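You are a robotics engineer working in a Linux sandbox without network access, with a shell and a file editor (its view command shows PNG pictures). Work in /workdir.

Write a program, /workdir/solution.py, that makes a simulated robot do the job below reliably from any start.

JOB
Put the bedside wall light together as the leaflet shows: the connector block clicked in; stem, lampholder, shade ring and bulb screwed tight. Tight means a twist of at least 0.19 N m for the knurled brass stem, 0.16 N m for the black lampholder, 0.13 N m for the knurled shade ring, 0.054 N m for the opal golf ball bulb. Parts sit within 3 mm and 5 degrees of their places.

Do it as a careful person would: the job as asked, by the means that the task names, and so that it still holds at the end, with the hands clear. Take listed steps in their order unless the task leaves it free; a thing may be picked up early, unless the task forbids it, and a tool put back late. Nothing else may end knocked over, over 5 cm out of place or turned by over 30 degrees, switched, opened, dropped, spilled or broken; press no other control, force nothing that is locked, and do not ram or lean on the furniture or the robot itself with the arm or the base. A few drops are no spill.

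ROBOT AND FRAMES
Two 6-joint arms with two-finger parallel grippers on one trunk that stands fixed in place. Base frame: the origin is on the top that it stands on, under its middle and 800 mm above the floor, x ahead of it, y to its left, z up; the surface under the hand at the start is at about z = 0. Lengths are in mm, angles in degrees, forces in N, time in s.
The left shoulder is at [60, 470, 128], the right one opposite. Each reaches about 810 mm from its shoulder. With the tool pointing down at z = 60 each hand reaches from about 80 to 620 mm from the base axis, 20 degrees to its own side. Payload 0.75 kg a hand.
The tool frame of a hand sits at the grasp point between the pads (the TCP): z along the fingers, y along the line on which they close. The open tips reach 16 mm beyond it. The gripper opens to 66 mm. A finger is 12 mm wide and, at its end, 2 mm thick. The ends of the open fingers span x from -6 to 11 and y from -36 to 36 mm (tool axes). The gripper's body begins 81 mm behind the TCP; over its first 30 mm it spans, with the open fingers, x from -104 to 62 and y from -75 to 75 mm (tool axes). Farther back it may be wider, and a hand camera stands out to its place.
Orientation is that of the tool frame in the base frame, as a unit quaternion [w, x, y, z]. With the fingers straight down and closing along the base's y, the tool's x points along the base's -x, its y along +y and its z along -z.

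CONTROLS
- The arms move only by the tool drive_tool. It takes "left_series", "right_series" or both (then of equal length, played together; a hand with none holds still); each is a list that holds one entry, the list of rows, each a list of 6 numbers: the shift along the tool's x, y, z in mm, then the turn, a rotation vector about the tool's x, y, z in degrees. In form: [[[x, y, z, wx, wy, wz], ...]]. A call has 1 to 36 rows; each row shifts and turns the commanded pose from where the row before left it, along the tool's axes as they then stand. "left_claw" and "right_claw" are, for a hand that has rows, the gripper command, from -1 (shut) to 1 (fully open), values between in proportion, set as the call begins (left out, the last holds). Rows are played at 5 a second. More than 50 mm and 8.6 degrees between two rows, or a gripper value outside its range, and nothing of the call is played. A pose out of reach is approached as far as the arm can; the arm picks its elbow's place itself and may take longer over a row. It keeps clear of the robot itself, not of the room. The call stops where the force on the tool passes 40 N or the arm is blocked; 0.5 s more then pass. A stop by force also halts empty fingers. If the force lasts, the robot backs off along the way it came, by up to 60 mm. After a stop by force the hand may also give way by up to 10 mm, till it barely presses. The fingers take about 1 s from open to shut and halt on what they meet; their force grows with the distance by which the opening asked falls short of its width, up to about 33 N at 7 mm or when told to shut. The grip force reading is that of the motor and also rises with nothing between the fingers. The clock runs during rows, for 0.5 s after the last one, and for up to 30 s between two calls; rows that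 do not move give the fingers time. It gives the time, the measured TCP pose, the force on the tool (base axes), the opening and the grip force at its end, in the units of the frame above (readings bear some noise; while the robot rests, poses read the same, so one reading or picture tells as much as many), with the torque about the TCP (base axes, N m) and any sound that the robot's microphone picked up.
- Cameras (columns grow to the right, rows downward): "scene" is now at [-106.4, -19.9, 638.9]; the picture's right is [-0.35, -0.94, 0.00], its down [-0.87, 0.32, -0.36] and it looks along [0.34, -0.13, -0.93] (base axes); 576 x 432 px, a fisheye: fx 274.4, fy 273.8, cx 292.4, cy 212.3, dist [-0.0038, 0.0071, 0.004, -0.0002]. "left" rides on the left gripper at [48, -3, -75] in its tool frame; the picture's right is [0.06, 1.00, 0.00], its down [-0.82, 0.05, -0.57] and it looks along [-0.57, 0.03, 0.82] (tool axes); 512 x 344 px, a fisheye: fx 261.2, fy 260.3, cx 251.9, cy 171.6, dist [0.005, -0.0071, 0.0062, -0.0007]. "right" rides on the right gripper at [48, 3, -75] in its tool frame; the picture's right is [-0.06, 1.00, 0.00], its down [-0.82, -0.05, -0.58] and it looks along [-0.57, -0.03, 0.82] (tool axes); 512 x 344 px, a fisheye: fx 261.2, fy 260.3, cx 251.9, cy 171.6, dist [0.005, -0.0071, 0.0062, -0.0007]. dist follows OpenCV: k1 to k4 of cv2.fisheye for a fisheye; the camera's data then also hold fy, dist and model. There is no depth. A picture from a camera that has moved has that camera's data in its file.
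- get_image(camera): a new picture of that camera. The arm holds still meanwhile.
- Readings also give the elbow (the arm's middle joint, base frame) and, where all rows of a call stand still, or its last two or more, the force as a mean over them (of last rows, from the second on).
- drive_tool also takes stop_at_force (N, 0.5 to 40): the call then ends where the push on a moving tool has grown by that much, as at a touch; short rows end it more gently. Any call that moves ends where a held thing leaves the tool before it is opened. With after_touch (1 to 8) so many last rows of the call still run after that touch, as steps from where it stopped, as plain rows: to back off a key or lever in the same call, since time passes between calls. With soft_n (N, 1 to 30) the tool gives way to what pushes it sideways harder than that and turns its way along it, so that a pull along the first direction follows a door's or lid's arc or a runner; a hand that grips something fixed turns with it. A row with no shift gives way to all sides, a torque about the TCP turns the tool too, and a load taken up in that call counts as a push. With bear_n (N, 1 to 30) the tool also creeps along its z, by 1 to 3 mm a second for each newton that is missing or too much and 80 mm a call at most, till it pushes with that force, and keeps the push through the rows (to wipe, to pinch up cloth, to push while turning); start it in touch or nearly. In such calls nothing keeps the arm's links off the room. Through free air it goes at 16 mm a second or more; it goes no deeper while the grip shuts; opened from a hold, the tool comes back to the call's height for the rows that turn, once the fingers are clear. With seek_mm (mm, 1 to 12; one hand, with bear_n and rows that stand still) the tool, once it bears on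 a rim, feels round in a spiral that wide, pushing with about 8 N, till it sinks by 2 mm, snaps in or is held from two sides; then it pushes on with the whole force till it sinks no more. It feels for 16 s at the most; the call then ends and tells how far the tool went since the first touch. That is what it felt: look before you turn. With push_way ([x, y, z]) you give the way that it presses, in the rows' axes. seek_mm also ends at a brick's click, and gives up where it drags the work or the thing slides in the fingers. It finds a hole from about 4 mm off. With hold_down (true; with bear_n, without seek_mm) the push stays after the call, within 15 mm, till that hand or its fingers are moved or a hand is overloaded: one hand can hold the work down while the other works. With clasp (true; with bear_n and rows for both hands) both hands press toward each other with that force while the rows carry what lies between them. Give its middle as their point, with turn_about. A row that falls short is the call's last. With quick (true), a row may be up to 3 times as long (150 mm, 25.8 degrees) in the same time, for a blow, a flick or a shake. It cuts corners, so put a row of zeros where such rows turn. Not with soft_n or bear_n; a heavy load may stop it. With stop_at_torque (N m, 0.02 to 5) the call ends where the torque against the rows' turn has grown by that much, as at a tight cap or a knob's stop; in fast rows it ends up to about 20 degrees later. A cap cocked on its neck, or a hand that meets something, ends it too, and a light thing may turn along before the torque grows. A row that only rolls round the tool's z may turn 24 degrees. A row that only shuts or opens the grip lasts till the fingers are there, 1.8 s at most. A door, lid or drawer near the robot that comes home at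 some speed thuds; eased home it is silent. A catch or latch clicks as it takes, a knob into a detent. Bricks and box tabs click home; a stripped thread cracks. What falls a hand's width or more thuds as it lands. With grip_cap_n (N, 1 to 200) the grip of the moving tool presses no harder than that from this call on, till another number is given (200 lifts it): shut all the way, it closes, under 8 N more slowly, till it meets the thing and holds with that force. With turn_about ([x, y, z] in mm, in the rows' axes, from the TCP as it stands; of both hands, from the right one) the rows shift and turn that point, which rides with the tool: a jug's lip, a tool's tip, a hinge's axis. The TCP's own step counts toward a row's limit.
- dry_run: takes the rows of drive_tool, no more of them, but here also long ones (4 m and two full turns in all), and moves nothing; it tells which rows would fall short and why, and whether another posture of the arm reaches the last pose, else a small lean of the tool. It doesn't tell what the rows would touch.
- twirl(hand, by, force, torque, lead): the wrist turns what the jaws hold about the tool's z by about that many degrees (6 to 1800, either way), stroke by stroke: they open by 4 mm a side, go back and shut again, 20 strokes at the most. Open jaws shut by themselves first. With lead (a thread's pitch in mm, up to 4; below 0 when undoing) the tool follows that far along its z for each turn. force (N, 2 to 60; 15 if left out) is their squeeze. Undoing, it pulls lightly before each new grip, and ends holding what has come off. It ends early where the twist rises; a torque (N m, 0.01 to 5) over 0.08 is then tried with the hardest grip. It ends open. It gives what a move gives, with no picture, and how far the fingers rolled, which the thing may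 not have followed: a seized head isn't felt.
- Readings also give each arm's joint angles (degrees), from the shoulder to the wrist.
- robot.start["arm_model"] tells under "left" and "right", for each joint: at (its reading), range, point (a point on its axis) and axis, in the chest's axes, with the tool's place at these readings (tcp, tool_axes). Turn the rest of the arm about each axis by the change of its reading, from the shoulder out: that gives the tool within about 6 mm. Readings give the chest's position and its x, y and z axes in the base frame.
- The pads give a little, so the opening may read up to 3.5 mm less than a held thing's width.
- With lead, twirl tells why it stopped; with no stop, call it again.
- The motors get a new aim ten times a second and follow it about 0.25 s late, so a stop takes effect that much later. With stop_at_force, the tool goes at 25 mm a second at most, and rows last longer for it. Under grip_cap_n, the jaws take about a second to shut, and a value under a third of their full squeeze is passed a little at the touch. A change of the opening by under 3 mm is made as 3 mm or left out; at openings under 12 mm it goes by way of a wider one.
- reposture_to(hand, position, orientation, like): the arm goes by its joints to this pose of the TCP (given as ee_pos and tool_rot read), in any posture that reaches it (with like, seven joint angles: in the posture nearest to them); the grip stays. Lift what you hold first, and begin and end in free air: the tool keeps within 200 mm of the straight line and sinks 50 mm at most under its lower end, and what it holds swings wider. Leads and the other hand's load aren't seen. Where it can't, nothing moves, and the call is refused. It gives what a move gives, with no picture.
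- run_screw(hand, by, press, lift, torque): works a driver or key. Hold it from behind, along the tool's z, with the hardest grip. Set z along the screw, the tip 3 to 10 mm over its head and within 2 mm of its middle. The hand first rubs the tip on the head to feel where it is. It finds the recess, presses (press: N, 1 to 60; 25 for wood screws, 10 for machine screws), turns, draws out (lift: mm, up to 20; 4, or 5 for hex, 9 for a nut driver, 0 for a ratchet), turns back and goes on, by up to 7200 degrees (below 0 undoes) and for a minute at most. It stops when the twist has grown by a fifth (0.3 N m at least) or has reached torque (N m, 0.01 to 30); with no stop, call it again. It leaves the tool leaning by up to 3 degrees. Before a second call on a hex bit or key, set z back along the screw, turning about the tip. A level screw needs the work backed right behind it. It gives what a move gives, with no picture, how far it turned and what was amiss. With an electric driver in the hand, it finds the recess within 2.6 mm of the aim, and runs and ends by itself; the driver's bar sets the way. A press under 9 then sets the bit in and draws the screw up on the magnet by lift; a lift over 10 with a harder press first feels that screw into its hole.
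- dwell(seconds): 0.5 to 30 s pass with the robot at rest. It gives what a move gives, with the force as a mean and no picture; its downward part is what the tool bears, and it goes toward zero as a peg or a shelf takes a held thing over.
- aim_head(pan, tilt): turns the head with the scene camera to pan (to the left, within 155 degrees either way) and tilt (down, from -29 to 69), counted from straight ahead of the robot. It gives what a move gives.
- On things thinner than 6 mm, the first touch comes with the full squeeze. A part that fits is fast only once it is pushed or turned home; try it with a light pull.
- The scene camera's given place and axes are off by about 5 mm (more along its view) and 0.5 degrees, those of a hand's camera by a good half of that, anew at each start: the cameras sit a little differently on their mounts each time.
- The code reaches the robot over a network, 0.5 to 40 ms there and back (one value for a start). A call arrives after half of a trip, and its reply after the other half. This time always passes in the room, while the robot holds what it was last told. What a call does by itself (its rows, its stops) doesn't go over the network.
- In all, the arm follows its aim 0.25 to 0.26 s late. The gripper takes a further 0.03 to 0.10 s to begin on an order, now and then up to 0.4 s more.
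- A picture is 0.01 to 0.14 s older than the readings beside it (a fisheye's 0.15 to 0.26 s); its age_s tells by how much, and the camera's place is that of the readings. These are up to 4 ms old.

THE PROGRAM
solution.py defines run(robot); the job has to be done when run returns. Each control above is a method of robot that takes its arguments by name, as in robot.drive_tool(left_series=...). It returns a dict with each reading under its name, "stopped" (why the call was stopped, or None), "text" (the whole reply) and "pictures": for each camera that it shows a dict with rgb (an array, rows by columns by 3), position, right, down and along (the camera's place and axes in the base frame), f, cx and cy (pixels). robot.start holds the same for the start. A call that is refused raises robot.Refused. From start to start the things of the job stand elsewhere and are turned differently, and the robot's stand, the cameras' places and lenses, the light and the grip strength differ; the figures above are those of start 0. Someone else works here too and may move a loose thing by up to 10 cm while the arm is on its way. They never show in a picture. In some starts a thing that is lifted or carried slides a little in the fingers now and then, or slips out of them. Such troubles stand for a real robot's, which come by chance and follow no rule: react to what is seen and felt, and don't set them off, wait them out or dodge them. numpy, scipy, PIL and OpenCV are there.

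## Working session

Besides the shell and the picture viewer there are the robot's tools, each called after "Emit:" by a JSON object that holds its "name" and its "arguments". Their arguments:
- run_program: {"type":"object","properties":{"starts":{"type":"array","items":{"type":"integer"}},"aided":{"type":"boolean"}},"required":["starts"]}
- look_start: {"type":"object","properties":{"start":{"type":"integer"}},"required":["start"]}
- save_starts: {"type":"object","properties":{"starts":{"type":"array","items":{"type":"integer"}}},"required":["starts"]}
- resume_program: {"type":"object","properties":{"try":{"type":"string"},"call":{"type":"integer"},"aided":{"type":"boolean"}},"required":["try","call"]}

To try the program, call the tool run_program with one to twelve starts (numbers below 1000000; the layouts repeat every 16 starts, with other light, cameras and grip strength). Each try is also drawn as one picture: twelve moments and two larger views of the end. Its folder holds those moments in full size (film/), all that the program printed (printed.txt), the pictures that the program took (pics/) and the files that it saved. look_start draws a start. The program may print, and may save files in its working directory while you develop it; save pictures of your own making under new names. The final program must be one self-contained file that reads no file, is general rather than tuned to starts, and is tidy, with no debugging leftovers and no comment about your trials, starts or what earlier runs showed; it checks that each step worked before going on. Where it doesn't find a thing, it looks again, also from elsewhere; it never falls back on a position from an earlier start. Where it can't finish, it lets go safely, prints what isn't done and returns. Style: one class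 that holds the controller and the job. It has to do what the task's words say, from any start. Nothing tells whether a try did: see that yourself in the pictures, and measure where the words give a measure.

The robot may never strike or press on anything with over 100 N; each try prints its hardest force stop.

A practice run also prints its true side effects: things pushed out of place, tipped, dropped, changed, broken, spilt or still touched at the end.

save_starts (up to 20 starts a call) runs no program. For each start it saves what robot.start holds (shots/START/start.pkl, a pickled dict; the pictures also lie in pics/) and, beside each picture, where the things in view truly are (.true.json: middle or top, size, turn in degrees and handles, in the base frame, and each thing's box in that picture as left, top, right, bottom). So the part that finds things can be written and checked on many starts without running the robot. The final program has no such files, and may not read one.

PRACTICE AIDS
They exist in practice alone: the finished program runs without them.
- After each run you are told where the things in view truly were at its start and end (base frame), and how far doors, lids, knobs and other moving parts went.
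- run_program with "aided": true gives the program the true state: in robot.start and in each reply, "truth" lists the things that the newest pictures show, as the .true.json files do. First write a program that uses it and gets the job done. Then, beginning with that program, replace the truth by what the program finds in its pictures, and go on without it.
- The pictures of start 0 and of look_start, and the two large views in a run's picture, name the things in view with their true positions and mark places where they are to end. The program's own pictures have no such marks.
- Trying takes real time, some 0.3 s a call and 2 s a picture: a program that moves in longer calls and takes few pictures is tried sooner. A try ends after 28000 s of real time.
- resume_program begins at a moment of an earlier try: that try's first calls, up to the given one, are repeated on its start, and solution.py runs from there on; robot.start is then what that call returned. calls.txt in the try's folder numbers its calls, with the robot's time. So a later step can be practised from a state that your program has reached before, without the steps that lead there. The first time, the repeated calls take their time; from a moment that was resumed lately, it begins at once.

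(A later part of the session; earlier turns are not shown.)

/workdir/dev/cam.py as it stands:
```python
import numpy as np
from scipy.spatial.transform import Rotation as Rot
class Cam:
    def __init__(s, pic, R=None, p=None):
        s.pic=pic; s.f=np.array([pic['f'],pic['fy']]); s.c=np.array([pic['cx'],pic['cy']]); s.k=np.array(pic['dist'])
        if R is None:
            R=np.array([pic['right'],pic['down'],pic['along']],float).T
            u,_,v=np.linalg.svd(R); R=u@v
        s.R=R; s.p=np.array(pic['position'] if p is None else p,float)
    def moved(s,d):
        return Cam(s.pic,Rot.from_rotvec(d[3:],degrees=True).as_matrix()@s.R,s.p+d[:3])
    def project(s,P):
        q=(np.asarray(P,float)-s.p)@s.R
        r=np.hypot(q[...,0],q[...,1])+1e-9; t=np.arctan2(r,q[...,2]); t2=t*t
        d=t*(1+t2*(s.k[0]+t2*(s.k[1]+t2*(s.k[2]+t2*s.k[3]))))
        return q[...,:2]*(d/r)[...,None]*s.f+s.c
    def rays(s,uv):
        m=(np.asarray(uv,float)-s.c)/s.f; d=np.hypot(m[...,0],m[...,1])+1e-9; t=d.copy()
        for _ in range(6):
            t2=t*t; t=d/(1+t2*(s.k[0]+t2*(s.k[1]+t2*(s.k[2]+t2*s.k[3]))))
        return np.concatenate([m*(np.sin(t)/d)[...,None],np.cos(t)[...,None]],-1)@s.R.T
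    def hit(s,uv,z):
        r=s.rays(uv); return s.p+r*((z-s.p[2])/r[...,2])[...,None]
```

Emit:
{"name": "run_program", "arguments": {"starts": [0,6]}}

```text
start 0: the program ran to its end; ended at 200 s after 142 calls; force stops 0; side effects: none; picture: runs/004_start0/film.png
truly, at the start (base frame, mm): brass wall light cover middle [245.0, 200.0, 25.0], turned -90.0 degrees; brass lampholder cup middle [325.0, 123.0, 20.0], turned -23.0 degrees; enamel dish shade middle [305.0, -205.0, 25.0], turned -90.0 degrees; lever connector block middle [151.0, 187.0, 19.0], turned -117.0 degrees; knurled brass stem middle [154.0, 0.0, 25.0], turned -1.0 degrees; black lampholder middle [361.0, 205.0, 31.0], turned 139.0 degrees; knurled shade ring middle [261.0, -323.0, 19.0], turned -8.0 degrees; opal golf ball bulb middle [370.0, -323.0, 30.0], turned 170.0 degrees; arbor press ram middle [475.0, -330.0, 190.0], slid to -0.0 (shut 0.0, open 40.0); fluted dowel middle [475.0, -330.0, 82.0], slid to 0.0 (shut 0.0, open 25.0); arbor press lever middle [525.0, -378.0, 308.0], turned to -0.0 degrees (shut 0.0, open 100.0); oak wall light pattress middle [260.0, -10.0, 40.0], turned -90.0 degrees; dowel joint block middle [475.0, -330.0, 50.0], turned -90.0 degrees; wall kit board middle [260.0, -10.0, 14.0], turned -90.0 degrees; bedside wall light leaflet middle [524.0, 12.0, 133.0], turned -90.0 degrees; glue gun switch middle [250.0, -620.0, 149.0], turned to -8.0 degrees (shut -8.0, open 8.0)
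truly, at the end (base frame, mm): brass wall light cover middle [245.0, 200.0, 25.0], turned -90.0 degrees; brass lampholder cup middle [325.0, 123.0, 20.0], turned -23.0 degrees; enamel dish shade middle [305.0, -205.0, 25.0], turned -90.0 degrees; lever connector block middle [151.0, 187.0, 19.0], turned -117.0 degrees; knurled brass stem middle [154.0, 0.0, 25.0], turned -1.0 degrees; black lampholder middle [361.0, 205.0, 31.0], turned 139.0 degrees; knurled shade ring middle [261.0, -323.0, 19.0], turned -8.0 degrees; opal golf ball bulb middle [370.0, -323.0, 30.0], turned 170.0 degrees; drill driver trigger middle [432.0, 410.0, 160.0], slid to -0.0 (shut 0.0, open 8.0); arbor press ram middle [475.0, -330.0, 190.0], slid to -0.0 (shut 0.0, open 40.0); drill driver middle [445.0, 410.0, 144.0], turned 90.0 degrees; fluted dowel middle [475.0, -330.0, 82.0], slid to 0.0 (shut 0.0, open 25.0); dowel joint block middle [475.0, -330.0, 50.0], turned -90.0 degrees; glue gun trigger middle [241.0, -604.0, 85.0], slid to -0.0 (shut 0.0, open 12.0); glue gun switch middle [250.0, -620.0, 149.0], turned to -8.0 degrees (shut -8.0, open 8.0); drill driver battery middle [465.0, 410.0, 26.0], turned 90.0 degrees
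truly, parts that move: arbor press ram slides from 0 (shut) to 40 (open) mm: -0 at the start, -0 to -0 on the way, -0 at the end; fluted dowel slides from 0 (shut) to 25 (open) mm: 0 at the start, 0 to 0 on the way, 0 at the end; arbor press lever turns from 0 (shut) to 100 (open) degrees: -0 at the start, -0 to -0 on the way, -0 at the end; glue gun switch turns from -8 (shut) to 8 (open) degrees: -8 at the start, -8 to -8 on the way, -8 at the end; glue gun trigger slides from 0 (shut) to 12 (open) mm: -0 at the start, -0 to -0 on the way, -0 at the end; drill driver battery release button slides from 0 (shut) to 4 (open) mm: -0 at the start, -0 to -0 on the way, -0 at the end; laser level switch turns from -8 (shut) to 8 (open) degrees: -8 at the start, -8 to -8 on the way, -8 at the end; drill driver trigger slides from 0 (shut) to 8 (open) mm: -0 at the start, -0 to -0 on the way, -0 at the end
.17] F [-3.0, -12.9, -3.8] [0.2, 0.02, -0.02]
right cal t 136.7 cmd [306.6  -1.9 133.4] err [-1.6 -0.  -7.5] dq [ 0.13  0.35  0.88  0.01 -0.47  0.02] F [-9.2, -14.4, -3.6] [0.09, -0.1, -0.04]
right cal t 143.4 cmd [231.7 -23.3 133.6] err [-0.2 -2.8 -5.8] dq [-0.1   0.3   0.64  0.12 -0.01 -0.25] F [-1.2, -10.6, -1.9] [0.17, -0.06, 0.12]
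right cal t 146.3 cmd [264.2 -23.5 114.6] err [-1.9 -1.6 -6. ] dq [ 0.2   0.11  1.06 -0.3  -0.44  0.08] F [-7.9, -13.2, -2.6] [0.12, -0.13, -0.05]
right cal t 149.3 cmd [253.5 -41.4 156.8] err [  2.2  -0.2 -21.1] dq [-0.41  2.67 -0.15  0.36  0.22 -0.54] F [5.3, 11.3, 2.2] [-0.12, 0.11, 0.02]
right cal t 155.2 cmd [231.3 -55.4 149.2] err [ -1.3   0.3 -17.9] dq [ 0.11  2.18  0.13  0.19 -0.01 -0.29] F [2.1, 9.7, -0.1] [-0.16, -0.03, -0.05]
right cal t 161.7 cmd [268.7 -35.  155.4] err [-0.5 -0.6 -6.9] dq [ 0.13  0.81  0.02 -0.28  0.29 -0.51] F [0.2, 1.3, 1.5] [-0.2, 0.08, 0.05]
right cal t 164.1 cmd [263.  -22.  128.2] err [ -0.3  -0.6 -22.4] dq [ 0.    2.83 -0.38 -0.06  0.53  0.12] F [5.5, 10.1, 0.0] [-0.19, 0.03, 0.0]
right cal t 170.6 cmd [265.   4. 100.] err [ 1.1 -2.  -6.8] dq [-0.2   1.   -0.37  0.    0.62 -0.07] F [-3.4, -8.5, -1.0] [0.02, 0.03, -0.02]
right cal t 174.5 cmd [247.9  -6.4 159.5] err [  1.7  -0.4 -23.8] dq [-0.36  2.51  0.33  0.39 -0.22 -0.97] F [3.9, 11.6, 0.9] [-0.08, 0.04, -0.01]
right cal t 177.7 cmd [211.5 -28.3 100. ] err [ 0.9 -0.3 -8.7] dq [-0.27  1.    0.01  0.38 -0.28 -0.57] F [1.3, 5.3, 0.4] [0.17, 0.05, 0.06]
right cal t 180.0 cmd [243.  -13.7 110.1] err [ -2.2  -0.3 -21.5] dq [ 0.16  2.73 -0.41  0.13  0.54 -0.57] F [3.1, 9.5, -0.5] [-0.19, 0.04, 0.01]
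right cal t 184.9 cmd [245.  -43.8 145.6] err [ -0.3  -0.3 -20.5] dq [ 0.09  2.37  0.23 -0.16 -0.15 -0.32] F [2.2, 5.8, -1.7] [0.02, -0.1, -0.02]
right cal t 190.4 cmd [254.6   7.3 130.3] err [-1.4 -2.  -6.8] dq [ 0.17  0.51  0.52 -0.26  0.2  -0.68] F [-4.3, -12.2, -3.4] [0.07, -0.07, -0.01]
right cal t 192.8 cmd [297.9 -64.2 145.4] err [  0.9   0.2 -20.8] dq [-0.01  2.93 -0.61 -0.25  0.63 -0.2 ] F [7.2, 8.6, -0.1] [-0.17, 0.06, 0.1]
right cal t 194.5 cmd [271.1 -47.5 137.6] err [ 0.6 -2.7 -5.8] dq [-0.33  0.47  0.39  0.23  0.18 -0.82] F [-4.9, -8.4, -3.3] [0.2, -0.05, 0.0]
right  t 197.8 cmd [230. -40. 170.] err [  2.4  -1.  -19.3] dq [-0.46  2.25  0.23  0.31  0.12 -0.25] F [1.7, 3.1, -1.9] [0.05, 0.02, 0.0]
right  t 200.1 cmd [ 200. -300.  200.] err [ 1.3  3.5 -4.2] dq [ 0.36  1.56 -0.36 -0.05 -0.06 -0.1 ] F [3.7, 5.3, 1.5] [0.17, -0.09, -0.04]

start 6: the program ran to its end; ended at 206 s after 142 calls; force stops 0; side effects: none; picture: runs/004_start6/film.png
truly, at the start (base frame, mm): brass wall light cover middle [245.0, 200.0, 25.0], turned -90.0 degrees; brass lampholder cup middle [367.0, 92.0, 20.0], turned 90.0 degrees; enamel dish shade middle [305.0, -205.0, 25.0], turned -90.0 degrees; lever connector block middle [158.0, 21.0, 19.0], turned 0.0 degrees; knurled brass stem middle [184.0, -33.0, 25.0], turned -107.0 degrees; black lampholder middle [324.0, 199.0, 31.0], turned -129.0 degrees; knurled shade ring middle [116.0, -153.0, 17.0], turned -110.0 degrees; opal golf ball bulb middle [390.0, -375.0, 35.0], turned 145.0 degrees; arbor press ram middle [475.0, -330.0, 190.0], slid to -0.0 (shut 0.0, open 40.0); fluted dowel middle [475.0, -330.0, 82.0], slid to 0.0 (shut 0.0, open 25.0); dowel joint block middle [475.0, -330.0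, 50.0], turned -90.0 degrees; oak wall light pattress middle [260.0, -10.0, 40.0], turned -90.0 degrees; arbor press lever middle [525.0, -378.0, 308.0], turned to -0.0 degrees (shut 0.0, open 100.0); bedside wall light leaflet middle [528.0, -26.0, 133.0], turned -88.0 degrees; wall kit board middle [260.0, -10.0, 14.0], turned -90.0 degrees; laser level switch middle [540.0, 300.0, 88.0], turned to -8.0 degrees (shut -8.0, open 8.0)
truly, at the end (base frame, mm): brass wall light cover middle [245.0, 200.0, 25.0], turned -90.0 degrees; brass lampholder cup middle [367.0, 92.0, 20.0], turned 90.0 degrees; enamel dish shade middle [305.0, -205.0, 25.0], turned -90.0 degrees; lever connector block middle [158.0, 21.0, 19.0], turned 0.0 degrees; knurled brass stem middle [184.0, -33.0, 25.0], turned -107.0 degrees; black lampholder middle [324.0, 199.0, 31.0], turned -129.0 degrees; knurled shade ring middle [116.0, -153.0, 17.0], turned -110.0 degrees; opal golf ball bulb middle [390.0, -375.0, 35.0], turned 145.0 degrees; drill driver middle [445.0, 410.0, 144.0], turned 90.0 degrees; arbor press ram middle [475.0, -330.0, 190.0], slid to -0.0 (shut 0.0, open 40.0); fluted dowel middle [475.0, -330.0, 82.0], slid to 0.0 (shut 0.0, open 25.0); dowel joint block middle [475.0, -330.0, 50.0], turned -90.0 degrees; opened caulk cartridge middle [358.0, 504.0, 29.0], turned -94.0 degrees; drill driver battery middle [465.0, 410.0, 26.0], turned 90.0 degrees; glue gun trigger middle [241.0, -604.0, 85.0], slid to -0.0 (shut 0.0, open 12.0); glue gun switch middle [250.0, -620.0, 149.0], turned to -8.0 degrees (shut -8.0, open 8.0)
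truly, parts that move: arbor press ram slides from 0 (shut) to 40 (open) mm: -0 at the start, -0 to -0 on the way, -0 at the end; fluted dowel slides from 0 (shut) to 25 (open) mm: 0 at the start, 0 to 0 on the way, 0 at the end; arbor press lever turns from 0 (shut) to 100 (open) degrees: -0 at the start, -0 to -0 on the way, -0 at the end; laser level switch turns from -8 (shut) to 8 (open) degrees: -8 at the start, -8 to -8 on the way, -8 at the end; glue gun switch turns from -8 (shut) to 8 (open) degrees: -8 at the start, -8 to -8 on the way, -8 at the end; drill driver trigger slides from 0 (shut) to 8 (open) mm: -0 at the start, -0 to -0 on the way, -0 at the end; drill driver chuck turns from 0 (shut) to 360 (open) degrees: -0 at the start, -0 to -0 on the way, -0 at the end; drill driver battery release button slides from 0 (shut) to 4 (open) mm: -0 at the start, -0 to -0 on the way, -0 at the end
-10.6, -2.9] [0.21, -0.01, 0.02]
right cal t 141.0 cmd [306.6  -1.9 133.4] err [-0.  -1.4 -6.9] dq [-0.04  0.55  0.4  -0.1   0.06  0.08] F [-8.7, -12.4, -3.1] [0.07, -0.14, -0.07]
right cal t 147.8 cmd [231.7 -23.3 133.6] err [-0.4 -1.9 -6.3] dq [-0.14  0.37  0.57  0.33 -0.2  -0.33] F [-2.3, -9.1, -1.2] [0.14, -0.02, 0.07]
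right cal t 150.8 cmd [264.2 -23.5 114.6] err [-0.3 -1.2 -6.7] dq [ 0.08  0.47  0.52 -0.32 -0.24  0.01] F [-6.4, -10.6, -2.8] [0.12, -0.1, -0.01]
right cal t 153.8 cmd [253.5 -41.4 156.8] err [  2.   -0.1 -22.2] dq [-0.28  2.65  0.09  0.12 -0.08 -0.65] F [5.1, 10.6, 0.4] [-0.12, 0.11, 0.03]
right cal t 159.8 cmd [231.3 -55.4 149.2] err [ -1.1  -0.3 -17.8] dq [ 0.12  2.34 -0.2   0.21  0.66 -0.26] F [1.3, 9.2, -0.3] [-0.16, 0.01, -0.07]
right cal t 166.4 cmd [268.7 -35.  155.4] err [-1.2 -1.4 -5.5] dq [ 0.06  0.58  0.16 -0.02  0.43 -0.26] F [-0.3, -0.1, 1.5] [-0.17, 0.0, 0.02]
right cal t 168.9 cmd [263.  -22.  128.2] err [ -0.5  -1.1 -23.2] dq [-0.    2.85 -0.26 -0.06  0.53 -0.05] F [3.3, 7.1, -0.8] [0.06, -0.07, -0.02]
right cal t 175.5 cmd [265.   4. 100.] err [ 0.5 -2.4 -5.4] dq [-0.22  0.86 -0.37  0.17  0.82  0.21] F [-3.4, -6.7, -0.5] [-0.08, 0.06, -0.04]
right cal t 179.5 cmd [247.9  -6.4 159.5] err [  1.6  -0.2 -23.5] dq [-0.25  2.66  0.04  0.16  0.08 -0.54] F [2.7, 8.7, -0.9] [0.14, -0.02, 0.0]
right cal t 182.7 cmd [211.5 -28.3 100. ] err [  1.9  -2.7 -10. ] dq [-0.45  0.88  0.48  0.39 -0.36 -0.79] F [1.6, 4.4, 0.7] [-0.06, 0.06, -0.02]
right cal t 185.1 cmd [243.  -13.7 110.1] err [ -1.2  -1.7 -22.3] dq [-0.01  2.62 -0.06  0.16  0.3  -0.46] F [3.4, 9.4, -0.7] [-0.15, 0.15, 0.03]
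right cal t 190.1 cmd [245.  -43.8 145.6] err [ -0.5  -1.9 -21.2] dq [-0.07  2.3   0.45  0.05  0.02 -0.3 ] F [1.0, 3.0, -4.9] [0.09, -0.13, 0.01]
right cal t 195.7 cmd [254.6   7.3 130.3] err [-1.8 -2.  -5.3] dq [ 0.12  0.01  1.08 -0.02 -0.3  -0.74] F [-4.7, -11.9, -3.2] [0.14, -0.07, 0.07]
right cal t 198.1 cmd [297.9 -64.2 145.4] err [  0.7   0.3 -21.1] dq [ 0.06  2.87 -0.5  -0.36  0.46  0.11] F [6.4, 7.5, -0.6] [-0.17, 0.1, 0.06]
right cal t 199.9 cmd [271.1 -47.5 137.6] err [ 1.1 -2.8 -5. ] dq [-0.23  0.33  0.41 -0.15  0.08 -0.49] F [-5.0, -8.0, -2.5] [0.17, -0.02, -0.01]
right  t 203.3 cmd [230. -40. 170.] err [  1.5  -1.9 -17.6] dq [-0.35  1.93  0.4   0.21  0.22 -0.14] F [-0.6, -2.5, -3.5] [0.18, -0.03, -0.02]
right  t 205.6 cmd [ 200. -300.  200.] err [ 2.3  3.9 -4.8] dq [ 0.13  1.92 -0.52  0.05 -0.03 -0.1 ] F [3.2, 5.2, 1.9] [0.14, -0.05, -0.02]
```

```bash
cd /workdir; ls runs; cat runs/*4_start0/printed.txt | cut -c1-190 | head -120
```

```text
002_start3
003_start0
004_start0
004_start6
right  t 1.5 cmd [ 250. -330.  230.] err [ 3.3  1.6 -1.2] dq [-0.08  0.73 -0.35 -0.09 -0.31  0.15] F [5.6, 3.3, 3.0] [0.06, -0.11, 0.06]
right repo t 2.3 cmd [ 250. -330.  220.] err [ 0.3  0.5 -2. ] dq [ 0.06  0.5  -0.01 -0.    0.08  0.29] F [2.7, 3.0, 4.3] [-0.14, 0.13, -0.02]
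time: 2.3
left_ee_pos: [289.7, 15.9, 226.6]
left_tool_rot: [-0.003, 0.001, 1.0, 0.006]
left_wrist_force: [-0.7, 0.9, -0.7]
left_moment: [-0.11, -0.06, 0.0]
left_opening: 66.0
left_grasp_force: 0.1
left_joint angles: [63.1, 36.4, 0.0, 35.6, 0.1, 108.7, 63.0]
left_elbow: [162.0, 268.0, 333.9]
right_ee
left  t 3.4 cmd [230.  60. 200.] err [ 2.7 -2.1 -7.9] dq [-0.23  1.48 -0.69  0.02  0.34 -0.11] F [5.0, -9.4, 1.8] [0.12, 0.08, -0.05]
left repo t 4.2 cmd [230.  50. 180.] err [ 0.6  1.3 -0.3] dq [-0.16 -0.09  0.2   0.06  0.04  0.07] F [-0.2, -1.2, 3.2] [0.16, 0.06, -0.04]
left dwell t 5.7 cmd [230.  50. 180.] err [ 0.5  1.1 -2.5] dq [-0.12  0.04  0.42  0.02 -0.2  -0.01] F [-0.1, 1.4, 2.2] [0.11, 0.09, -0.01]
left dwell t 7.2 cmd [230.  50. 180.] err [ 0.5  1.1 -2.9] dq [-0.12  0.04  0.49  0.02 -0.28 -0.01] F [-0.1, 1.4, 1.8] [0.05, 0.09, -0.04]
left dwell t 8.7 cmd [230.  50. 180.] err [ 0.4  1.  -3. ] dq [-0.15  0.09  0.44  0.13 -0.23 -0.04] F [-0.7, 2.3, 1.8] [0.01, 0.07, -0.03]
left ax0 +1 t 9.4 cmd [232.  50. 180.] err [-1.6  1.  -3.4] dq [ 0.1   0.01  0.64  0.08 -0.24  0.21] F [-1.2, 3.3, 0.7] [0.04, 0.05, 0.0]
left ax0 +1 t 10.1 cmd [234.  50. 180.] err [-2.9  1.1 -4.8] dq [ 0.27 -0.02  0.95  0.04 -0.42  0.38] F [-3.3, 5.9, 0.6] [0.03, 0.04, 0.03]
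left ax0 +1 t 10.9 cmd [236.  50. 180.] err [-2.8  1.8 -5.8] dq [ 0.18 -0.11  1.28  0.14 -0.61  0.28] F [-4.3, 7.7, -2.5] [-0.13, 0.03, 0.02]
left ax0 +1 t 11.6 cmd [238.  50. 180.] err [-3.3  1.8 -5.7] dq [ 0.25 -0.08  1.21  0.1  -0.47  0.36] F [-4.6, 8.2, -2.3] [-0.14, -0.01, 0.02]
left ax0 +1 t 12.3 cmd [240.  50. 180.] err [-2.8  1.  -4.9] dq [ 0.21  0.03  0.89  0.14 -0.37  0.44] F [-2.6, 8.7, -2.1] [-0.21, -0.08, 0.02]
left ax0 +1 t 13.1 cmd [242.  50. 180.] err [-2.9  1.9 -5. ] dq [ 0.18 -0.16  1.2   0.14 -0.48  0.4 ] F [-3.7, 6.8, -2.1] [-0.15, -0.05, -0.01]
left ax0 -1 t 13.8 cmd [240.  50. 180.] err [-0.8  1.8 -5.1] dq [-0.06  0.04  0.91  0.14 -0.4   0.17] F [-2.1, 5.7, -0.4] [-0.08, 0.02, 0.0]
left ax0 -1 t 14.5 cmd [238.  50. 180.] err [ 0.6  1.6 -5.1] dq [-0.19  0.28  0.56  0.09 -0.17  0.04] F [-1.8, 4.1, -1.1] [-0.19, -0.03, -0.03]
left ax0 -1 t 15.2 cmd [236.  50. 180.] err [ 1.1  0.8 -5.2] dq [-0.21  0.47  0.28  0.09 -0.09  0.02] F [-0.2, -0.1, 1.3] [-0.07, 0.02, 0.01]
left ax0 -1 t 15.9 cmd [234.  50. 180.] err [ 1.   0.2 -5.2] dq [-0.17  0.58  0.11  0.1  -0.03  0.06] F [1.5, -2.3, 2.4] [-0.02, 0.0, -0.03]
left ax0 -1 t 16.6 cmd [232.  50. 180.] err [ 1.1  0.2 -6.7] dq [-0.19  0.8   0.08  0.12  0.04 -0.08] F [2.1, -3.3, 1.8] [0.13, 0.09, -0.01]
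left ax0 -1 t 17.3 cmd [230.  50. 180.] err [ 1.3  0.9 -8.5] dq [-0.19  0.93  0.22 -0.01  0.08 -0.08] F [2.2, -4.4, 2.5] [0.19, 0.08, -0.01]
left ax0 -1 t 18.1 cmd [228.  50. 180.] err [ 1.8  0.4 -9. ] dq [-0.23  1.07  0.1  -0.    0.06 -0.11] F [1.7, -3.0, 1.5] [0.1, 0.07, 0.01]
left ax0 -1 t 18.8 cmd [226.  50. 180.] err [  2.    0.7 -10.4] dq [-0.28  1.24  0.13  0.02  0.13 -0.05] F [2.5, -4.7, 1.4] [0.12, 0.05, -0.03]
left ax0 -1 t 19.5 cmd [224.  50. 180.] err [  1.6   0.2 -11.1] dq [-0.21  1.31  0.15  0.03  0.03  0.02] F [2.9, -5.5, 2.9] [0.19, 0.08, 0.0]
left ax0 -1 t 20.2 cmd [222.  50. 180.] err [  2.4  -0.5 -11.3] dq [-0.28  1.51 -0.11  0.04  0.09 -0.05] F [2.7, -5.4, 3.2] [0.17, 0.08, -0.03]
left ax0 +1 t 20.9 cmd [224.  50. 180.] err [  0.   -0.1 -12. ] dq [ 0.01  1.34  0.28 -0.   -0.03  0.24] F [2.9, -6.3, 2.6] [0.16, 0.1, 0.01]
left ax0 +1 t 21.6 cmd [226.  50. 180.] err [ -1.    0.2 -12.1] dq [ 0.11  1.21  0.5  -0.01 -0.11  0.34] F [1.0, -3.3, 0.5] [0.1, 0.07, -0.02]
left ax0 +1 t 22.3 cmd [228.  50. 180.] err [ -1.6   0.9 -11.9] dq [ 0.15  1.02  0.75 -0.02 -0.17  0.27] F [-0.9, -0.1, 0.0] [0.03, 0.06, -0.01]
left ax0 +1 t 23.0 cmd [230.  50. 180.] err [ -1.5   1.6 -11.9] dq [ 0.09  0.81  1.06  0.02 -0.38  0.21] F [-2.4, 3.1, -2.2] [-0.05, 0.0, 0.04]
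left dwell t 25.5 cmd [230.  50. 180.] err [ -1.2   1.2 -11.3] dq [ 0.08  0.9   0.8   0.02 -0.22  0.19] F [-1.4, 2.5, -2.6] [-0.09, -0.01, 0.01]
left ax1 +1 t 26.2 cmd [230.  52. 180.] err [ -1.1  -0.7 -11.3] dq [ 0.15  1.28  0.23  0.02 -0.03  0.27] F [1.9, -6.0, 2.4] [0.13, 0.06, 0.03]
left ax1 +1 t 27.0 cmd [230.  54. 180.] err [ -1.4  -0.7 -14.5] dq [ 0.2   1.58  0.41 -0.01 -0.14  0.32] F [2.5, -8.5, 1.9] [0.14, 0.1, 0.03]
left ax1 +1 t 27.7 cmd [230.  56. 180.] err [ -1.1  -1.5 -15.7] dq [ 0.22  2.04 -0.04 -0.03  0.22  0.33] F [3.3, -8.1, 1.9] [0.14, 0.11, 0.03]
left ax1 +1 t 28.4 cmd [230.  58. 180.] err [ -1.2  -1.5 -18. ] dq [0.18 2.29 0.04 0.09 0.19 0.28] F [2.5, -9.6, 1.7] [0.15, 0.06, 0.0]
left ax1 +1 t 29.1 cmd [230.  60. 180.] err [ -1.4  -1.6 -18.6] dq [0.21 2.31 0.14 0.09 0.06 0.31] F [4.1, -10.9, 1.4] [0.19, 0.1, 0.05]
left ax1 +1 t 29.8 cmd [230.  62. 180.] err [ -0.7  -2.1 -18.8] dq [ 0.15  2.46 -0.04  0.08  0.09  0.26] F [3.6, -8.7, 1.9] [0.16, 0.07, 0.04]
left ax1 -1 t 30.5 cmd [230.  60. 180.] err [ -0.7   0.  -18.6] dq [ 0.05  2.06  0.52  0.08 -0.06  0.16] F [1.6, -4.1, -2.3] [-0.01, -0.02, -0.04]
left ax1 -1 t 31.2 cmd [230.  58. 180.] err [ -0.2   1.  -17.1] dq [-0.01  1.66  0.81 -0.04 -0.26  0.11] F [-1.3, 1.1, -3.9] [-0.17, -0.06, 0.01]
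left ax1 -1 t 31.9 cmd [230.  56. 180.] err [  0.    2.4 -16. ] dq [-0.12  1.31  1.12 -0.   -0.32 -0.  ] F [-1.1, 2.8, -3.6] [-0.17, -0.03, -0.02]
left ax1 -1 t 32.7 cmd [230.  54. 180.] err [  1.    2.1 -11.2] dq [-0.24  0.83  0.9   0.05 -0.35 -0.13] F [-1.1, 5.6, -3.4] [-0.16, -0.07, -0.03]
left ax1 -1 t 33.4 cmd [230.  52. 180.] err [ 0.5  2.3 -8.4] dq [-0.2   0.44  0.94  0.08 -0.37 -0.09] F [-2.3, 7.3, -3.1] [-0.18, -0.07, -0.03]
left ax1 -1 t 34.1 cmd [230.  50. 180.] err [ 0.9  1.9 -5.4] dq [-0.24  0.24  0.67  0.1  -0.25 -0.13] F [-3.1, 9.2, -4.0] [-0.19, -0.04, -0.02]
left ax1 -1 t 34.8 cmd [230.  48. 180.] err [ 1.2  1.8 -5.6] dq [-0.22  0.25  0.69 -0.   -0.32 -0.11] F [-3.3, 9.0, -2.5] [-0.21, -0.07, 0.01]
left ax1 -1 t 35.5 cmd [230.  46. 180.] err [ 1.5  2.2 -5.8] dq [-0.3   0.12  0.93  0.04 -0.54 -0.18] F [-3.3, 8.7, -2.7] [-0.2, -0.05, -0.02]
left ax1 -1 t 36.2 cmd [230.  44. 180.] err [ 0.4  2.8 -5.2] dq [-0.18 -0.02  1.02 -0.   -0.39 -0.06] F [-3.0, 9.2, -3.0] [-0.21, -0.04, -0.05]
left ax1 -1 t 36.9 cmd [230.  42. 180.] err [ 1.   2.6 -6.1] dq [-0.28  0.11  1.01  0.11 -0.45 -0.17] F [-3.6, 7.9, -2.6] [-0.17, -0.08, -0.04]
left ax1 +1 t 37.6 cmd [230.  44. 180.] err [ 1.   0.4 -6.2] dq [-0.18  0.55  0.35  0.11 -0.24 -0.07] F [0.0, 1.4, 1.4] [-0.06, 0.02, 0.0]
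left ax1 +1 t 38.4 cmd [230.  46. 180.] err [ 0.4  0.2 -8.7] dq [-0.01  0.96  0.19 -0.11  0.03  0.11] F [2.7, -4.3, 3.0] [0.14, 0.04, -0.01]
left ax1 +1 t 39.1 cmd [230.  48. 180.] err [ -0.1  -0.4 -11.1] dq [0.02 1.3  0.16 0.02 0.04 0.14] F [2.2, -5.1, 2.5] [0.16, 0.09, 0.02]
left ax1 +1 t 39.8 cmd [230.  50. 180.] err [ -0.8  -0.9 -14.5] dq [ 0.16  1.74  0.15 -0.04  0.07  0.27] F [2.8, -8.3, 1.8] [0.15, 0.11, 0.0]
left dwell t 42.3 cmd [230.  50. 180.] err [ -0.8  -0.6 -14.6] dq [ 0.14  1.68  0.26 -0.04  0.02  0.37] F [2.7, -7.0, 0.9] [0.15, 0.05, 0.04]
left ax2 +1 t 43.0 cmd [230.  50. 182.] err [ -0.8  -0.6 -16.6] dq [ 0.14  1.7   0.61 -0.04 -0.35  0.37] F [1.4, -1.9, -1.4] [-0.13, -0.02, -0.03]
left ax2 +1 t 43.7 cmd [230.  50. 184.] err [ -1.    0.2 -18.4] dq [ 0.1   1.64  1.04  0.02 -0.58  0.33] F [0.9, -2.3, -2.7] [-0.17, -0.07, 0.02]
left ax2 +1 t 44.4 cmd [230.  50. 186.] err [ -1.2   1.1 -19. ] dq [ 0.07  1.63  1.18  0.04 -0.45  0.18] F [-1.2, 0.5, -3.9] [-0.2, -0.06, 0.0]
left ax2 +1 t 45.1 cmd [230.  50. 188.] err [ -1.4   1.1 -20. ] dq [ 0.1   1.61  1.41  0.04 -0.65  0.21] F [-0.8, 1.2, -3.3] [-0.19, -0.04, 0.04]
left ax2 +1 t 45.9 cmd [230.  50. 190.] err [ -1.    1.2 -19.6] dq [ 0.04  1.59  1.35  0.04 -0.58  0.16] F [-0.4, 0.4, -3.8] [-0.18, -0.08, 0.0]
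left ax2 +1 t 46.6 cmd [230.  50. 192.] err [ -1.1   0.6 -19.1] dq [ 0.07  1.6   1.25  0.08 -0.59  0.18] F [-1.5, 1.6, -3.4] [-0.16, -0.05, 0.01]
left ax2 -1 t 47.3 cmd [230.  50. 190.] err [ -1.    0.6 -16.9] dq [ 0.05  1.6   0.82  0.08 -0.17  0.17] F [1.0, -3.1, -0.8] [0.09, 0.01, 0.02]
left ax2 -1 t 48.0 cmd [230.  50. 188.] err [ -0.6  -0.3 -15. ] dq [ 0.1   1.58  0.48 -0.05 -0.1   0.22] F [1.6, -5.6, 0.9] [0.17, 0.07, 0.0]
left ax2 -1 t 48.7 cmd [230.  50. 186.] err [ -0.5  -0.4 -14.6] dq [ 0.08  1.54  0.46 -0.   -0.15  0.19] F [3.0, -7.3, 2.6] [0.16, 0.07, 0.0]
left ax2 -1 t 49.4 cmd [230.  50. 184.] err [ -0.3  -0.5 -13.4] dq [ 0.04  1.5   0.3   0.04 -0.05  0.27] F [3.1, -6.2, 2.5] [0.13, 0.11, 0.02]
left ax2 -1 t 50.1 cmd [230.  50. 182.] err [ -0.1  -0.9 -12.9] dq [ 0.08  1.57  0.1  -0.06  0.04  0.32] F [3.5, -6.0, 2.4] [0.17, 0.11, 0.0]
left ax2 -1 t 50.9 cmd [230.  50. 180.] err [ -0.1  -0.8 -11.7] dq [ 0.06  1.46  0.03 -0.02  0.11  0.29] F [2.4, -6.5, 2.4] [0.2, 0.13, 0.03]
left ax2 -1 t 51.6 cmd [230.  50. 178.] err [  0.   -0.9 -11.1] dq [ 0.03  1.41 -0.02  0.02  0.09  0.26] F [2.2, -5.9, 2.4] [0.13, 0.1, 0.01]
left ax2 -1 t 52.3 cmd [230.  50. 176.] err [ -0.1  -0.7 -11.2] dq [0.04 1.38 0.06 0.02 0.05 0.26] F [1.9, -5.0, 2.2] [0.16, 0.04, 0.0]
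left ax2 -1 t 53.0 cmd [230.  50. 174.] err [ -0.3   0.  -12.2] dq [ 0.05  1.33  0.32 -0.02 -0.06  0.28] F [2.6, -6.7, 2.7] [0.17, 0.09, 0.0]
left ax2 -1 t 53.7 cmd [230.  50. 172.] err [ -0.2  -0.4 -11. ] dq [0.03 1.33 0.09 0.02 0.07 0.26] F [2.8, -5.6, 2.6] [0.15, 0.08, 0.01]
left ax2 +1 t 54.4 cmd [230.  50. 174.] err [ -0.2  -0.4 -13. ] dq [ 0.03  1.36  0.43  0.02 -0.3   0.26] F [0.3, -2.1, -0.5] [-0.13, -0.04, 0.0]
left ax2 +1 t 55.1 cmd [230.  50. 176.] err [ -0.5   0.6 -15. ] dq [ 0.03  1.43  0.72 -0.   -0.29  0.26] F [-0.9, 2.7, -3.0] [-0.19, -0.08, 0.01]
left ax2 +1 t 55.8 cmd [230.  50. 178.] err [ -0.8   1.1 -15.2] dq [ 0.06  1.37  0.84 -0.04 -0.26  0.29] F [-1.7, 3.6, -3.5] [-0.22, -0.09, -0.02]
left ax2 +1 t 56.5 cmd [230.  50. 180.] err [ -0.6   1.1 -15.9] dq [ 0.04  1.39  0.95 -0.05 -0.38  0.27] F [-1.0, 2.5, -4.0] [-0.18, -0.05, 0.02]
left dwell t 59.0 cmd [230.  50. 180.] err [ -0.4   0.7 -15.3] dq [ 0.02  1.39  0.83 -0.   -0.37  0.24] F [0.0, 1.7, -2.7] [-0.16, -0.07, 0.03]
left cal t 61.4 cmd [320.4  20.1 133.1] err [-1.6  1.7 -6.3] dq [ 0.14  0.08  0.97 -0.48 -0.31 -0.14] F [-8.1, 9.2, -1.2] [-0.05, -0.15, 0.09]
left cal t 65.1 cmd [277.7  -6.4 100. ] err [ 0.3  2.9 -6.4] dq [-0.27  0.38  0.57  0.26 -0.01 -0.23] F [-4.3, 10.1, -2.5] [-0.18, -0.05, 0.01]
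left cal t 71.0 cmd [242.5  24.6 112.7] err [  0.4   2.3 -20.1] dq [-0.19  2.35  0.05  0.18  0.17 -0.03] F [3.0, -10.0, -0.8] [0.17, 0.07, 0.08]
left cal t 74.5 cmd [233.3   2.9 143.7] err [ 1.3  1.7 -5.3] dq [-0.27  0.38  0.36  0.21 -0.06 -0.48] F [-3.1, 10.5, -1.9] [-0.17, -0.07, -0.09]
left cal t 79.5 cmd [266.5   0.7 100. ] err [-1.2  1.5 -5.9] dq [ 0.16  0.57  0.22 -0.24  0.22  0.  ] F [-4.3, 8.8, -1.6] [-0.15, -0.06, 0.0]
left cal t 82.2 cmd [243.4  18.  144.8] err [  0.8   1.  -20.1] dq [-0.06  2.49 -0.25 -0.04  0.65 -0.01] F [3.4, -7.8, -0.1] [0.17, 0.08, 0.06]
left cal t 83.9 cmd [244.4   7.4 134.9] err [ 0.   1.4 -8.3] dq [ 0.02  0.9   0.04 -0.14  0.4  -0.13] F [0.8, -1.4, 1.2] [0.19, 0.02, 0.03]
left cal t 89.9 cmd [274.   18.1 100. ] err [-0.8  0.7 -3.4] dq [ 0.1   0.58 -0.34 -0.13  0.62 -0.14] F [-0.3, -1.3, 2.4] [0.09, 0.0, -0.05]
left cal t 92.0 cmd [292.8  11.4 100. ] err [ -3.    1.6 -21.6] dq [ 0.29  2.15  0.4  -0.33 -0.32  0.32] F [5.3, -7.4, -1.7] [0.13, 0.09, -0.05]
left cal t 94.9 cmd [232.9 -21.7 100. ] err [ 0.1  3.7 -5.6] dq [-0.18  0.16  0.81  0.19  0.02  0.27] F [-2.2, 12.2, -2.2] [-0.19, 0.02, -0.04]
left cal t 97.7 cmd [281.4  -6.1 113.8] err [ -1.9   1.7 -24.4] dq [ 0.23  2.61  0.03 -0.46  0.21  0.09] F [4.7, -10.2, -0.9] [0.13, 0.01, -0.11]
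left cal t 100.6 cmd [247.  -26.2 120.4] err [ 0.6  1.2 -5.6] dq [-0.17  0.59  0.02  0.19  0.2   0.34] F [-1.4, 9.8, -0.6] [-0.12, 0.04, 0.01]
left cal t 106.3 cmd [262.1  10.3 114.3] err [-2.3  3.1 -6.2] dq [ 0.19  0.01  1.11 -0.29 -0.41  0.64] F [-4.8, 8.4, -1.1] [-0.1, -0.13, 0.0]
left cal t 112.0 cmd [231.5  -4.4 124.3] err [  0.1   3.8 -18.9] dq [-0.19  1.71  0.65  0.09  0.01 -0.19] F [-0.1, 1.5, -3.6] [-0.18, -0.02, -0.02]
left cal t 114.8 cmd [310.5 -13.6 136.2] err [-0.5  1.  -7.8] dq [ 0.08 -0.03  1.53 -0.38 -0.83  0.12] F [-9.5, 11.9, -1.9] [-0.08, -0.14, 0.09]
left cal t 118.5 cmd [275.   23.2 151.8] err [  1.6   0.6 -22.3] dq [-0.29  2.91 -0.49  0.26  0.67  0.46] F [7.0, -12.0, 1.7] [0.13, 0.12, 0.04]
left cal t 123.0 cmd [278.6  29.4 111.7] err [ -1.3   1.1 -22.1] dq [ 0.19  2.58 -0.05 -0.36  0.08  0.31] F [5.9, -9.8, 0.2] [0.15, 0.02, -0.09]
left cal t 126.0 cmd [313.8  -1.1 123.4] err [-1.8  2.8 -6.4] dq [ 0.03 -0.02  1.23 -0.12 -0.39  0.55] F [-6.5, 9.0, -1.1] [-0.1, -0.14, 0.05]
left  t 127.7 cmd [230.  40. 170.] err [  2.4  -2.5 -19.1] dq [-0.26  2.63 -0.43  0.24 -0.01  0.06] F [4.1, -10.8, 0.2] [-0.19, -0.05, -0.01]
left  t 130.0 cmd [200. 300. 200.] err [ 0.5 -3.4 -4.4] dq [ 0.38  1.22 -0.06  0.09 -0.35  0.83] F [2.6, -4.4, 1.7] [-0.19, -0.11, 0.03]
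right cal t 133.3 cmd [213.6  -2.3 155.6] err [-0.5 -3.3 -5.8] dq [-0.14 -0.24  1.53  0.27 -0.6   0.17] F [-3.0, -12.9, -3.8] [0.2, 0.02, -0.02]
right cal t 136.7 cmd [306.6  -1.9 133.4] err [-1.6 -0.  -7.5] dq [ 0.13  0.35  0.88  0.01 -0.47  0.02] F [-9.2, -14.4, -3.6] [0.09, -0.1, -0.04]
right cal t 143.4 cmd [231.7 -23.3 133.6] err [-0.2 -2.8 -5.8] dq [-0.1   0.3   0.64  0.12 -0.01 -0.25] F [-1.2, -10.6, -1.9] [0.17, -0.06, 0.12]
right cal t 146.3 cmd [264.2 -23.5 114.6] err [-1.9 -1.6 -6. ] dq [ 0.2   0.11  1.06 -0.3  -0.44  0.08] F [-7.9, -13.2, -2.6] [0.12, -0.13, -0.05]
right cal t 149.3 cmd [253.5 -41.4 156.8] err [  2.2  -0.2 -21.1] dq [-0.41  2.67 -0.15  0.36  0.22 -0.54] F [5.3, 11.3, 2.2] [-0.12, 0.11, 0.02]
right cal t 155.2 cmd [231.3 -55.4 149.2] err [ -1.3   0.3 -17.9] dq [ 0.11  2.18  0.13  0.19 -0.01 -0.29] F [2.1, 9.7, -0.1] [-0.16, -0.03, -0.05]
right cal t 161.7 cmd [268.7 -35.  155.4] err [-0.5 -0.6 -6.9] dq [ 0.13  0.81  0.02 -0.28  0.29 -0.51] F [0.2, 1.3, 1.5] [-0.2, 0.08, 0.05]
right cal t 164.1 cmd [263.  -22.  128.2] err [ -0.3  -0.6 -22.4] dq [ 0.    2.83 -0.38 -0.06  0.53  0.12] F [5.5, 10.1, 0.0] [-0.19, 0.03, 0.0]
right cal t 170.6 cmd [265.   4. 100.] err [ 1.1 -2.  -6.8] dq [-0.2   1.   -0.37  0.    0.62 -0.07] F [-3.4, -8.5, -1.0] [0.02, 0.03, -0.02]
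right cal t 174.5 cmd [247.9  -6.4 159.5] err [  1.7  -0.4 -23.8] dq [-0.36  2.51  0.33  0.39 -0.22 -0.97] F [3.9, 11.6, 0.9] [-0.08, 0.04, -0.01]
right cal t 177.7 cmd [211.5 -28.3 100. ] err [ 0.9 -0.3 -8.7] dq [-0.27  1.    0.01  0.38 -0.28 -0.57] F [1.3, 5.3, 0.4] [0.17, 0.05, 0.06]
right cal t 180.0 cmd [243.  -13.7 110.1] err [ -2.2  -0.3 -21.5] dq [ 0.16  2.73 -0.41  0.13  0.54 -0.57] F [3.1, 9.5, -0.5] [-0.19, 0.04, 0.01]
right cal t 184.9 cmd [245.  -43.8 145.6] err [ -0.3  -0.3 -20.5] dq [ 0.09  2.37  0.23 -0.16 -0.15 -0.32] F [2.2, 5.8, -1.7] [0.02, -0.1, -0.02]
right cal t 190.4 cmd [254.6   7.3 130.3] err [-1.4 -2.  -6.8] dq [ 0.17  0.51  0.52 -0.26  0.2  -0.68] F [-4.3, -12.2, -3.4] [0.07, -0.07, -0.01]
right cal t 192.8 cmd [297.9 -64.2 145.4] err [  0.9   0.2 -20.8] dq [-0.01  2.93 -0.61 -0.25  0.63 -0.2 ] F [7.2, 8.6, -0.1] [-0.17, 0.06, 0.1]
right cal t 194.5 cmd [271.1 -47.5 137.6] err [ 0.6 -2.7 -5.8] dq [-0.33  0.47  0.39  0.23  0.18 -0.82] F [-4.9, -8.4, -3.3] [0.2, -0.05, 0.0]
right  t 197.8 cmd [230. -40. 170.] err [  2.4  -1.  -19.3] dq [-0.46  2.25  0.23  0.31  0.12 -0.25] F [1.7, 3.1, -1.9] [0.05, 0.02, 0.0]
right  t 200.1 cmd [ 200. -300.  200.] err [ 1.3  3.5 -4.2] dq [ 0.36  1.56 -0.36 -0.05 -0.06 -0.1 ] F [3.7, 5.3, 1.5] [0.17, -0.09, -0.04]
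```

```bash
cd /workdir
cat > dev/view.py <<'EOF'
import numpy as np, cv2
def show(ims, out='/tmp/a.png', cols=3, scale=1.0, flip=False):
    ims=[cv2.resize(i,None,fx=scale,fy=scale,interpolation=cv2.INTER_CUBIC) if scale!=1 else i for i in ims]
    if flip: ims=[i[::-1,::-1] for i in ims]
    h=max(i.shape[0] for i in ims); w=max(i.shape[1] for i in ims)
    rows=(len(ims)+cols-1)//cols
    W=np.zeros((h*rows,w*cols,3),np.uint8)
    for k,i in enumerate(ims):
        if i.ndim==2: i=np.dstack([i]*3)
        W[k//cols*h:k//cols*h+i.shape[0],k%cols*w:k%cols*w+i.shape[1]]=i
    cv2.imwrite(out,W[...,::-1])
def dots(im,uv,s,col=(255,0,255),r=1):
    for u in np.asarray(uv).reshape(-1,2):
        if np.all(np.abs(u)<5000): cv2.circle(im,tuple(int(round(v)) for v in ((u+.5)*s-.5)*16),int(r*16),col,-1,cv2.LINE_AA,4)
def up(rgb,s): return cv2.resize(np.ascontiguousarray(rgb),None,fx=s,fy=s,interpolation=cv2.INTER_CUBIC)
EOF
python3 - <<'EOF'
import sys; sys.path.insert(0,'dev')
from cam import *; from view import *
import pickle
D=pickle.load(open('runs/004_start0/log.pkl','rb'))
def rect(a,b,z,c=(260,-10)):
    t=np.linspace(-1,1,20)[:,None]; o=np.ones_like(t)
    return np.vstack([np.c_[a*t,b*o],np.c_[a*t,-b*o],np.c_[a*o,b*t],np.c_[-a*o,b*t]])@np.eye(2,3)+[c[0],c[1],z]
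ims=[]
for e in D['log'][::4][:9]:
    C=Cam(e['pic']); im=up(e['pic']['rgb'],1.1)
    dots(im,C.project(np.vstack([rect(45,80,30),[[260,-10,68]]])),1.1)
    ims.append(im)
print(len(D['log']),[e['cam'] for e in D['log'][::4]])
show(ims,flip=True)
EOF
```

```text
34 ['left', 'left', 'left', 'left', 'left', 'right', 'right', 'right', 'right']
```

View /tmp/a.png

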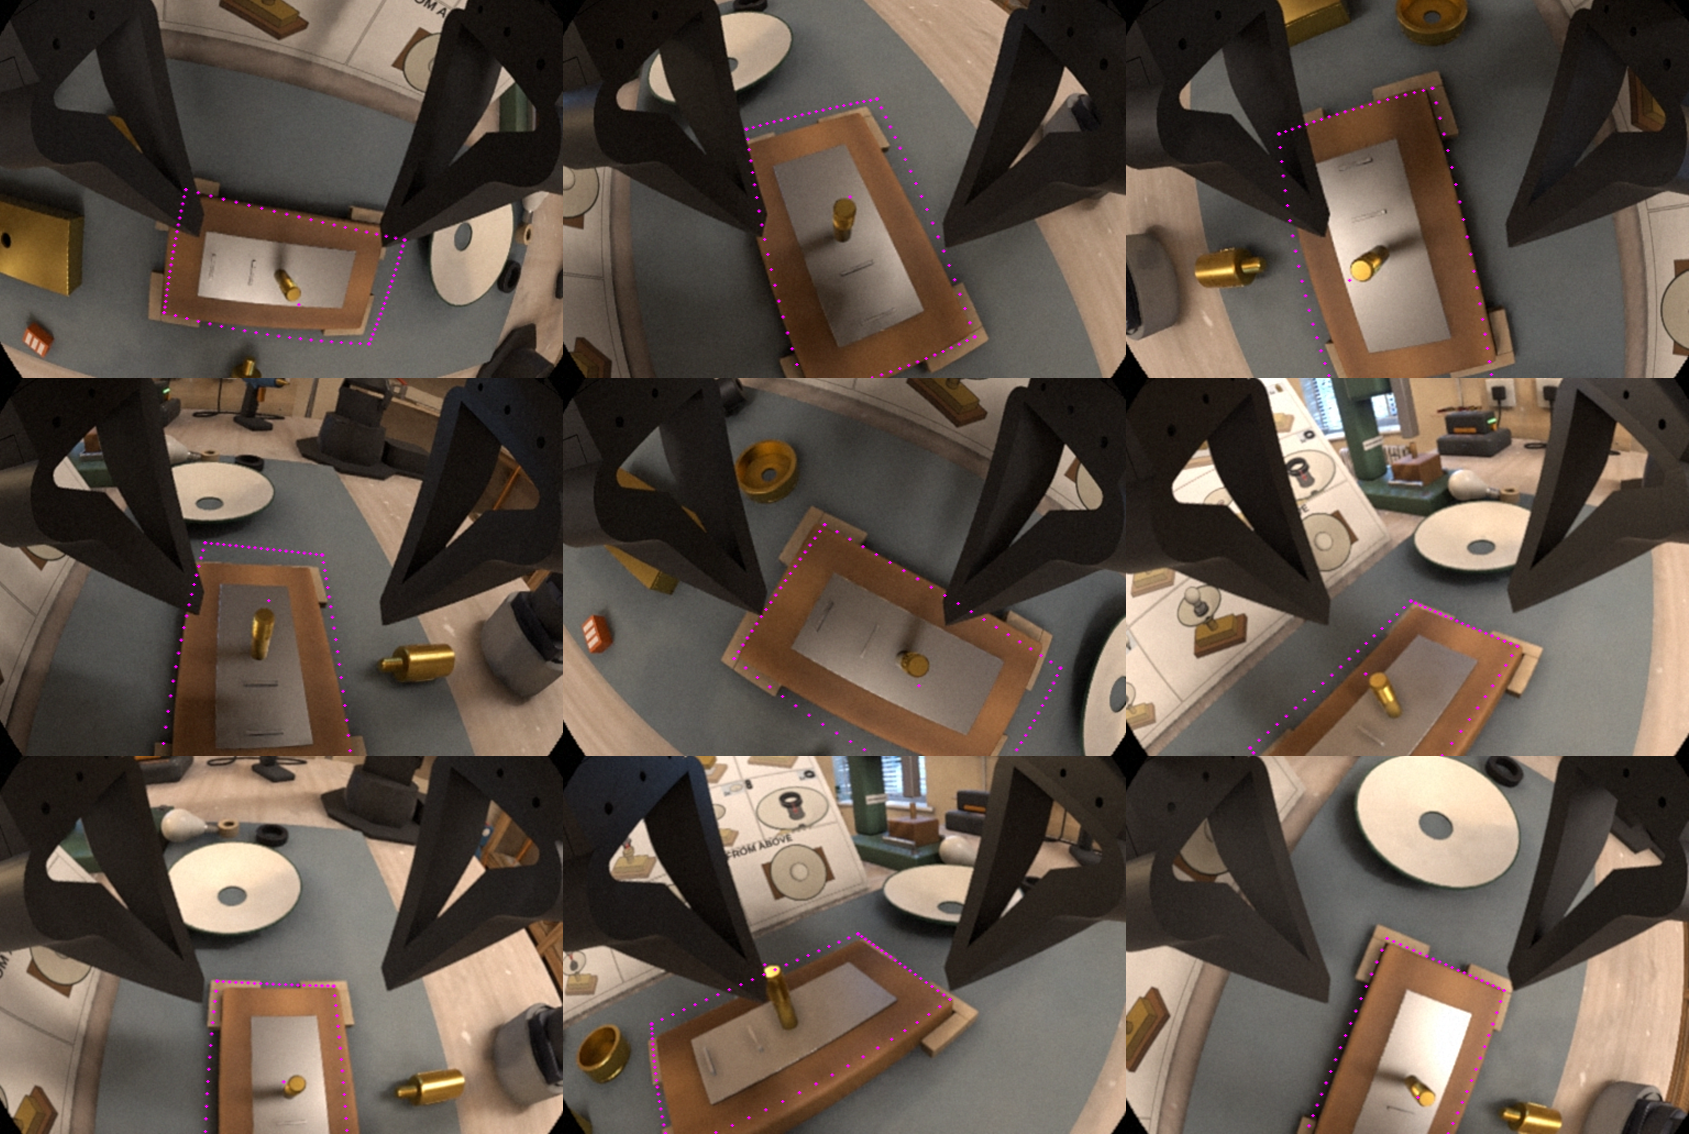

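```bash
cd /workdir; python3 - <<'EOF'
import sys; sys.path.insert(0,'dev')
from cam import *; from view import *
import pickle
D=pickle.load(open('runs/004_start6/log.pkl','rb'))
ims=[]
for k in (3,20):
    rgb=D['log'][k]['pic']['rgb']
    f=np.log(cv2.GaussianBlur(rgb.astype(np.float32),(0,0),0.8)+6)
    L=f.mean(2); u=f[...,0]-f[...,1]; v=f[...,1]-f[...,2]
    ims+=[rgb,np.clip((u+.3)*200,0,255).astype(np.uint8),np.clip((v+.3)*150,0,255).astype(np.uint8)]
show(ims,flip=True,scale=1.1)
EOF
```

```text
(no output)
```

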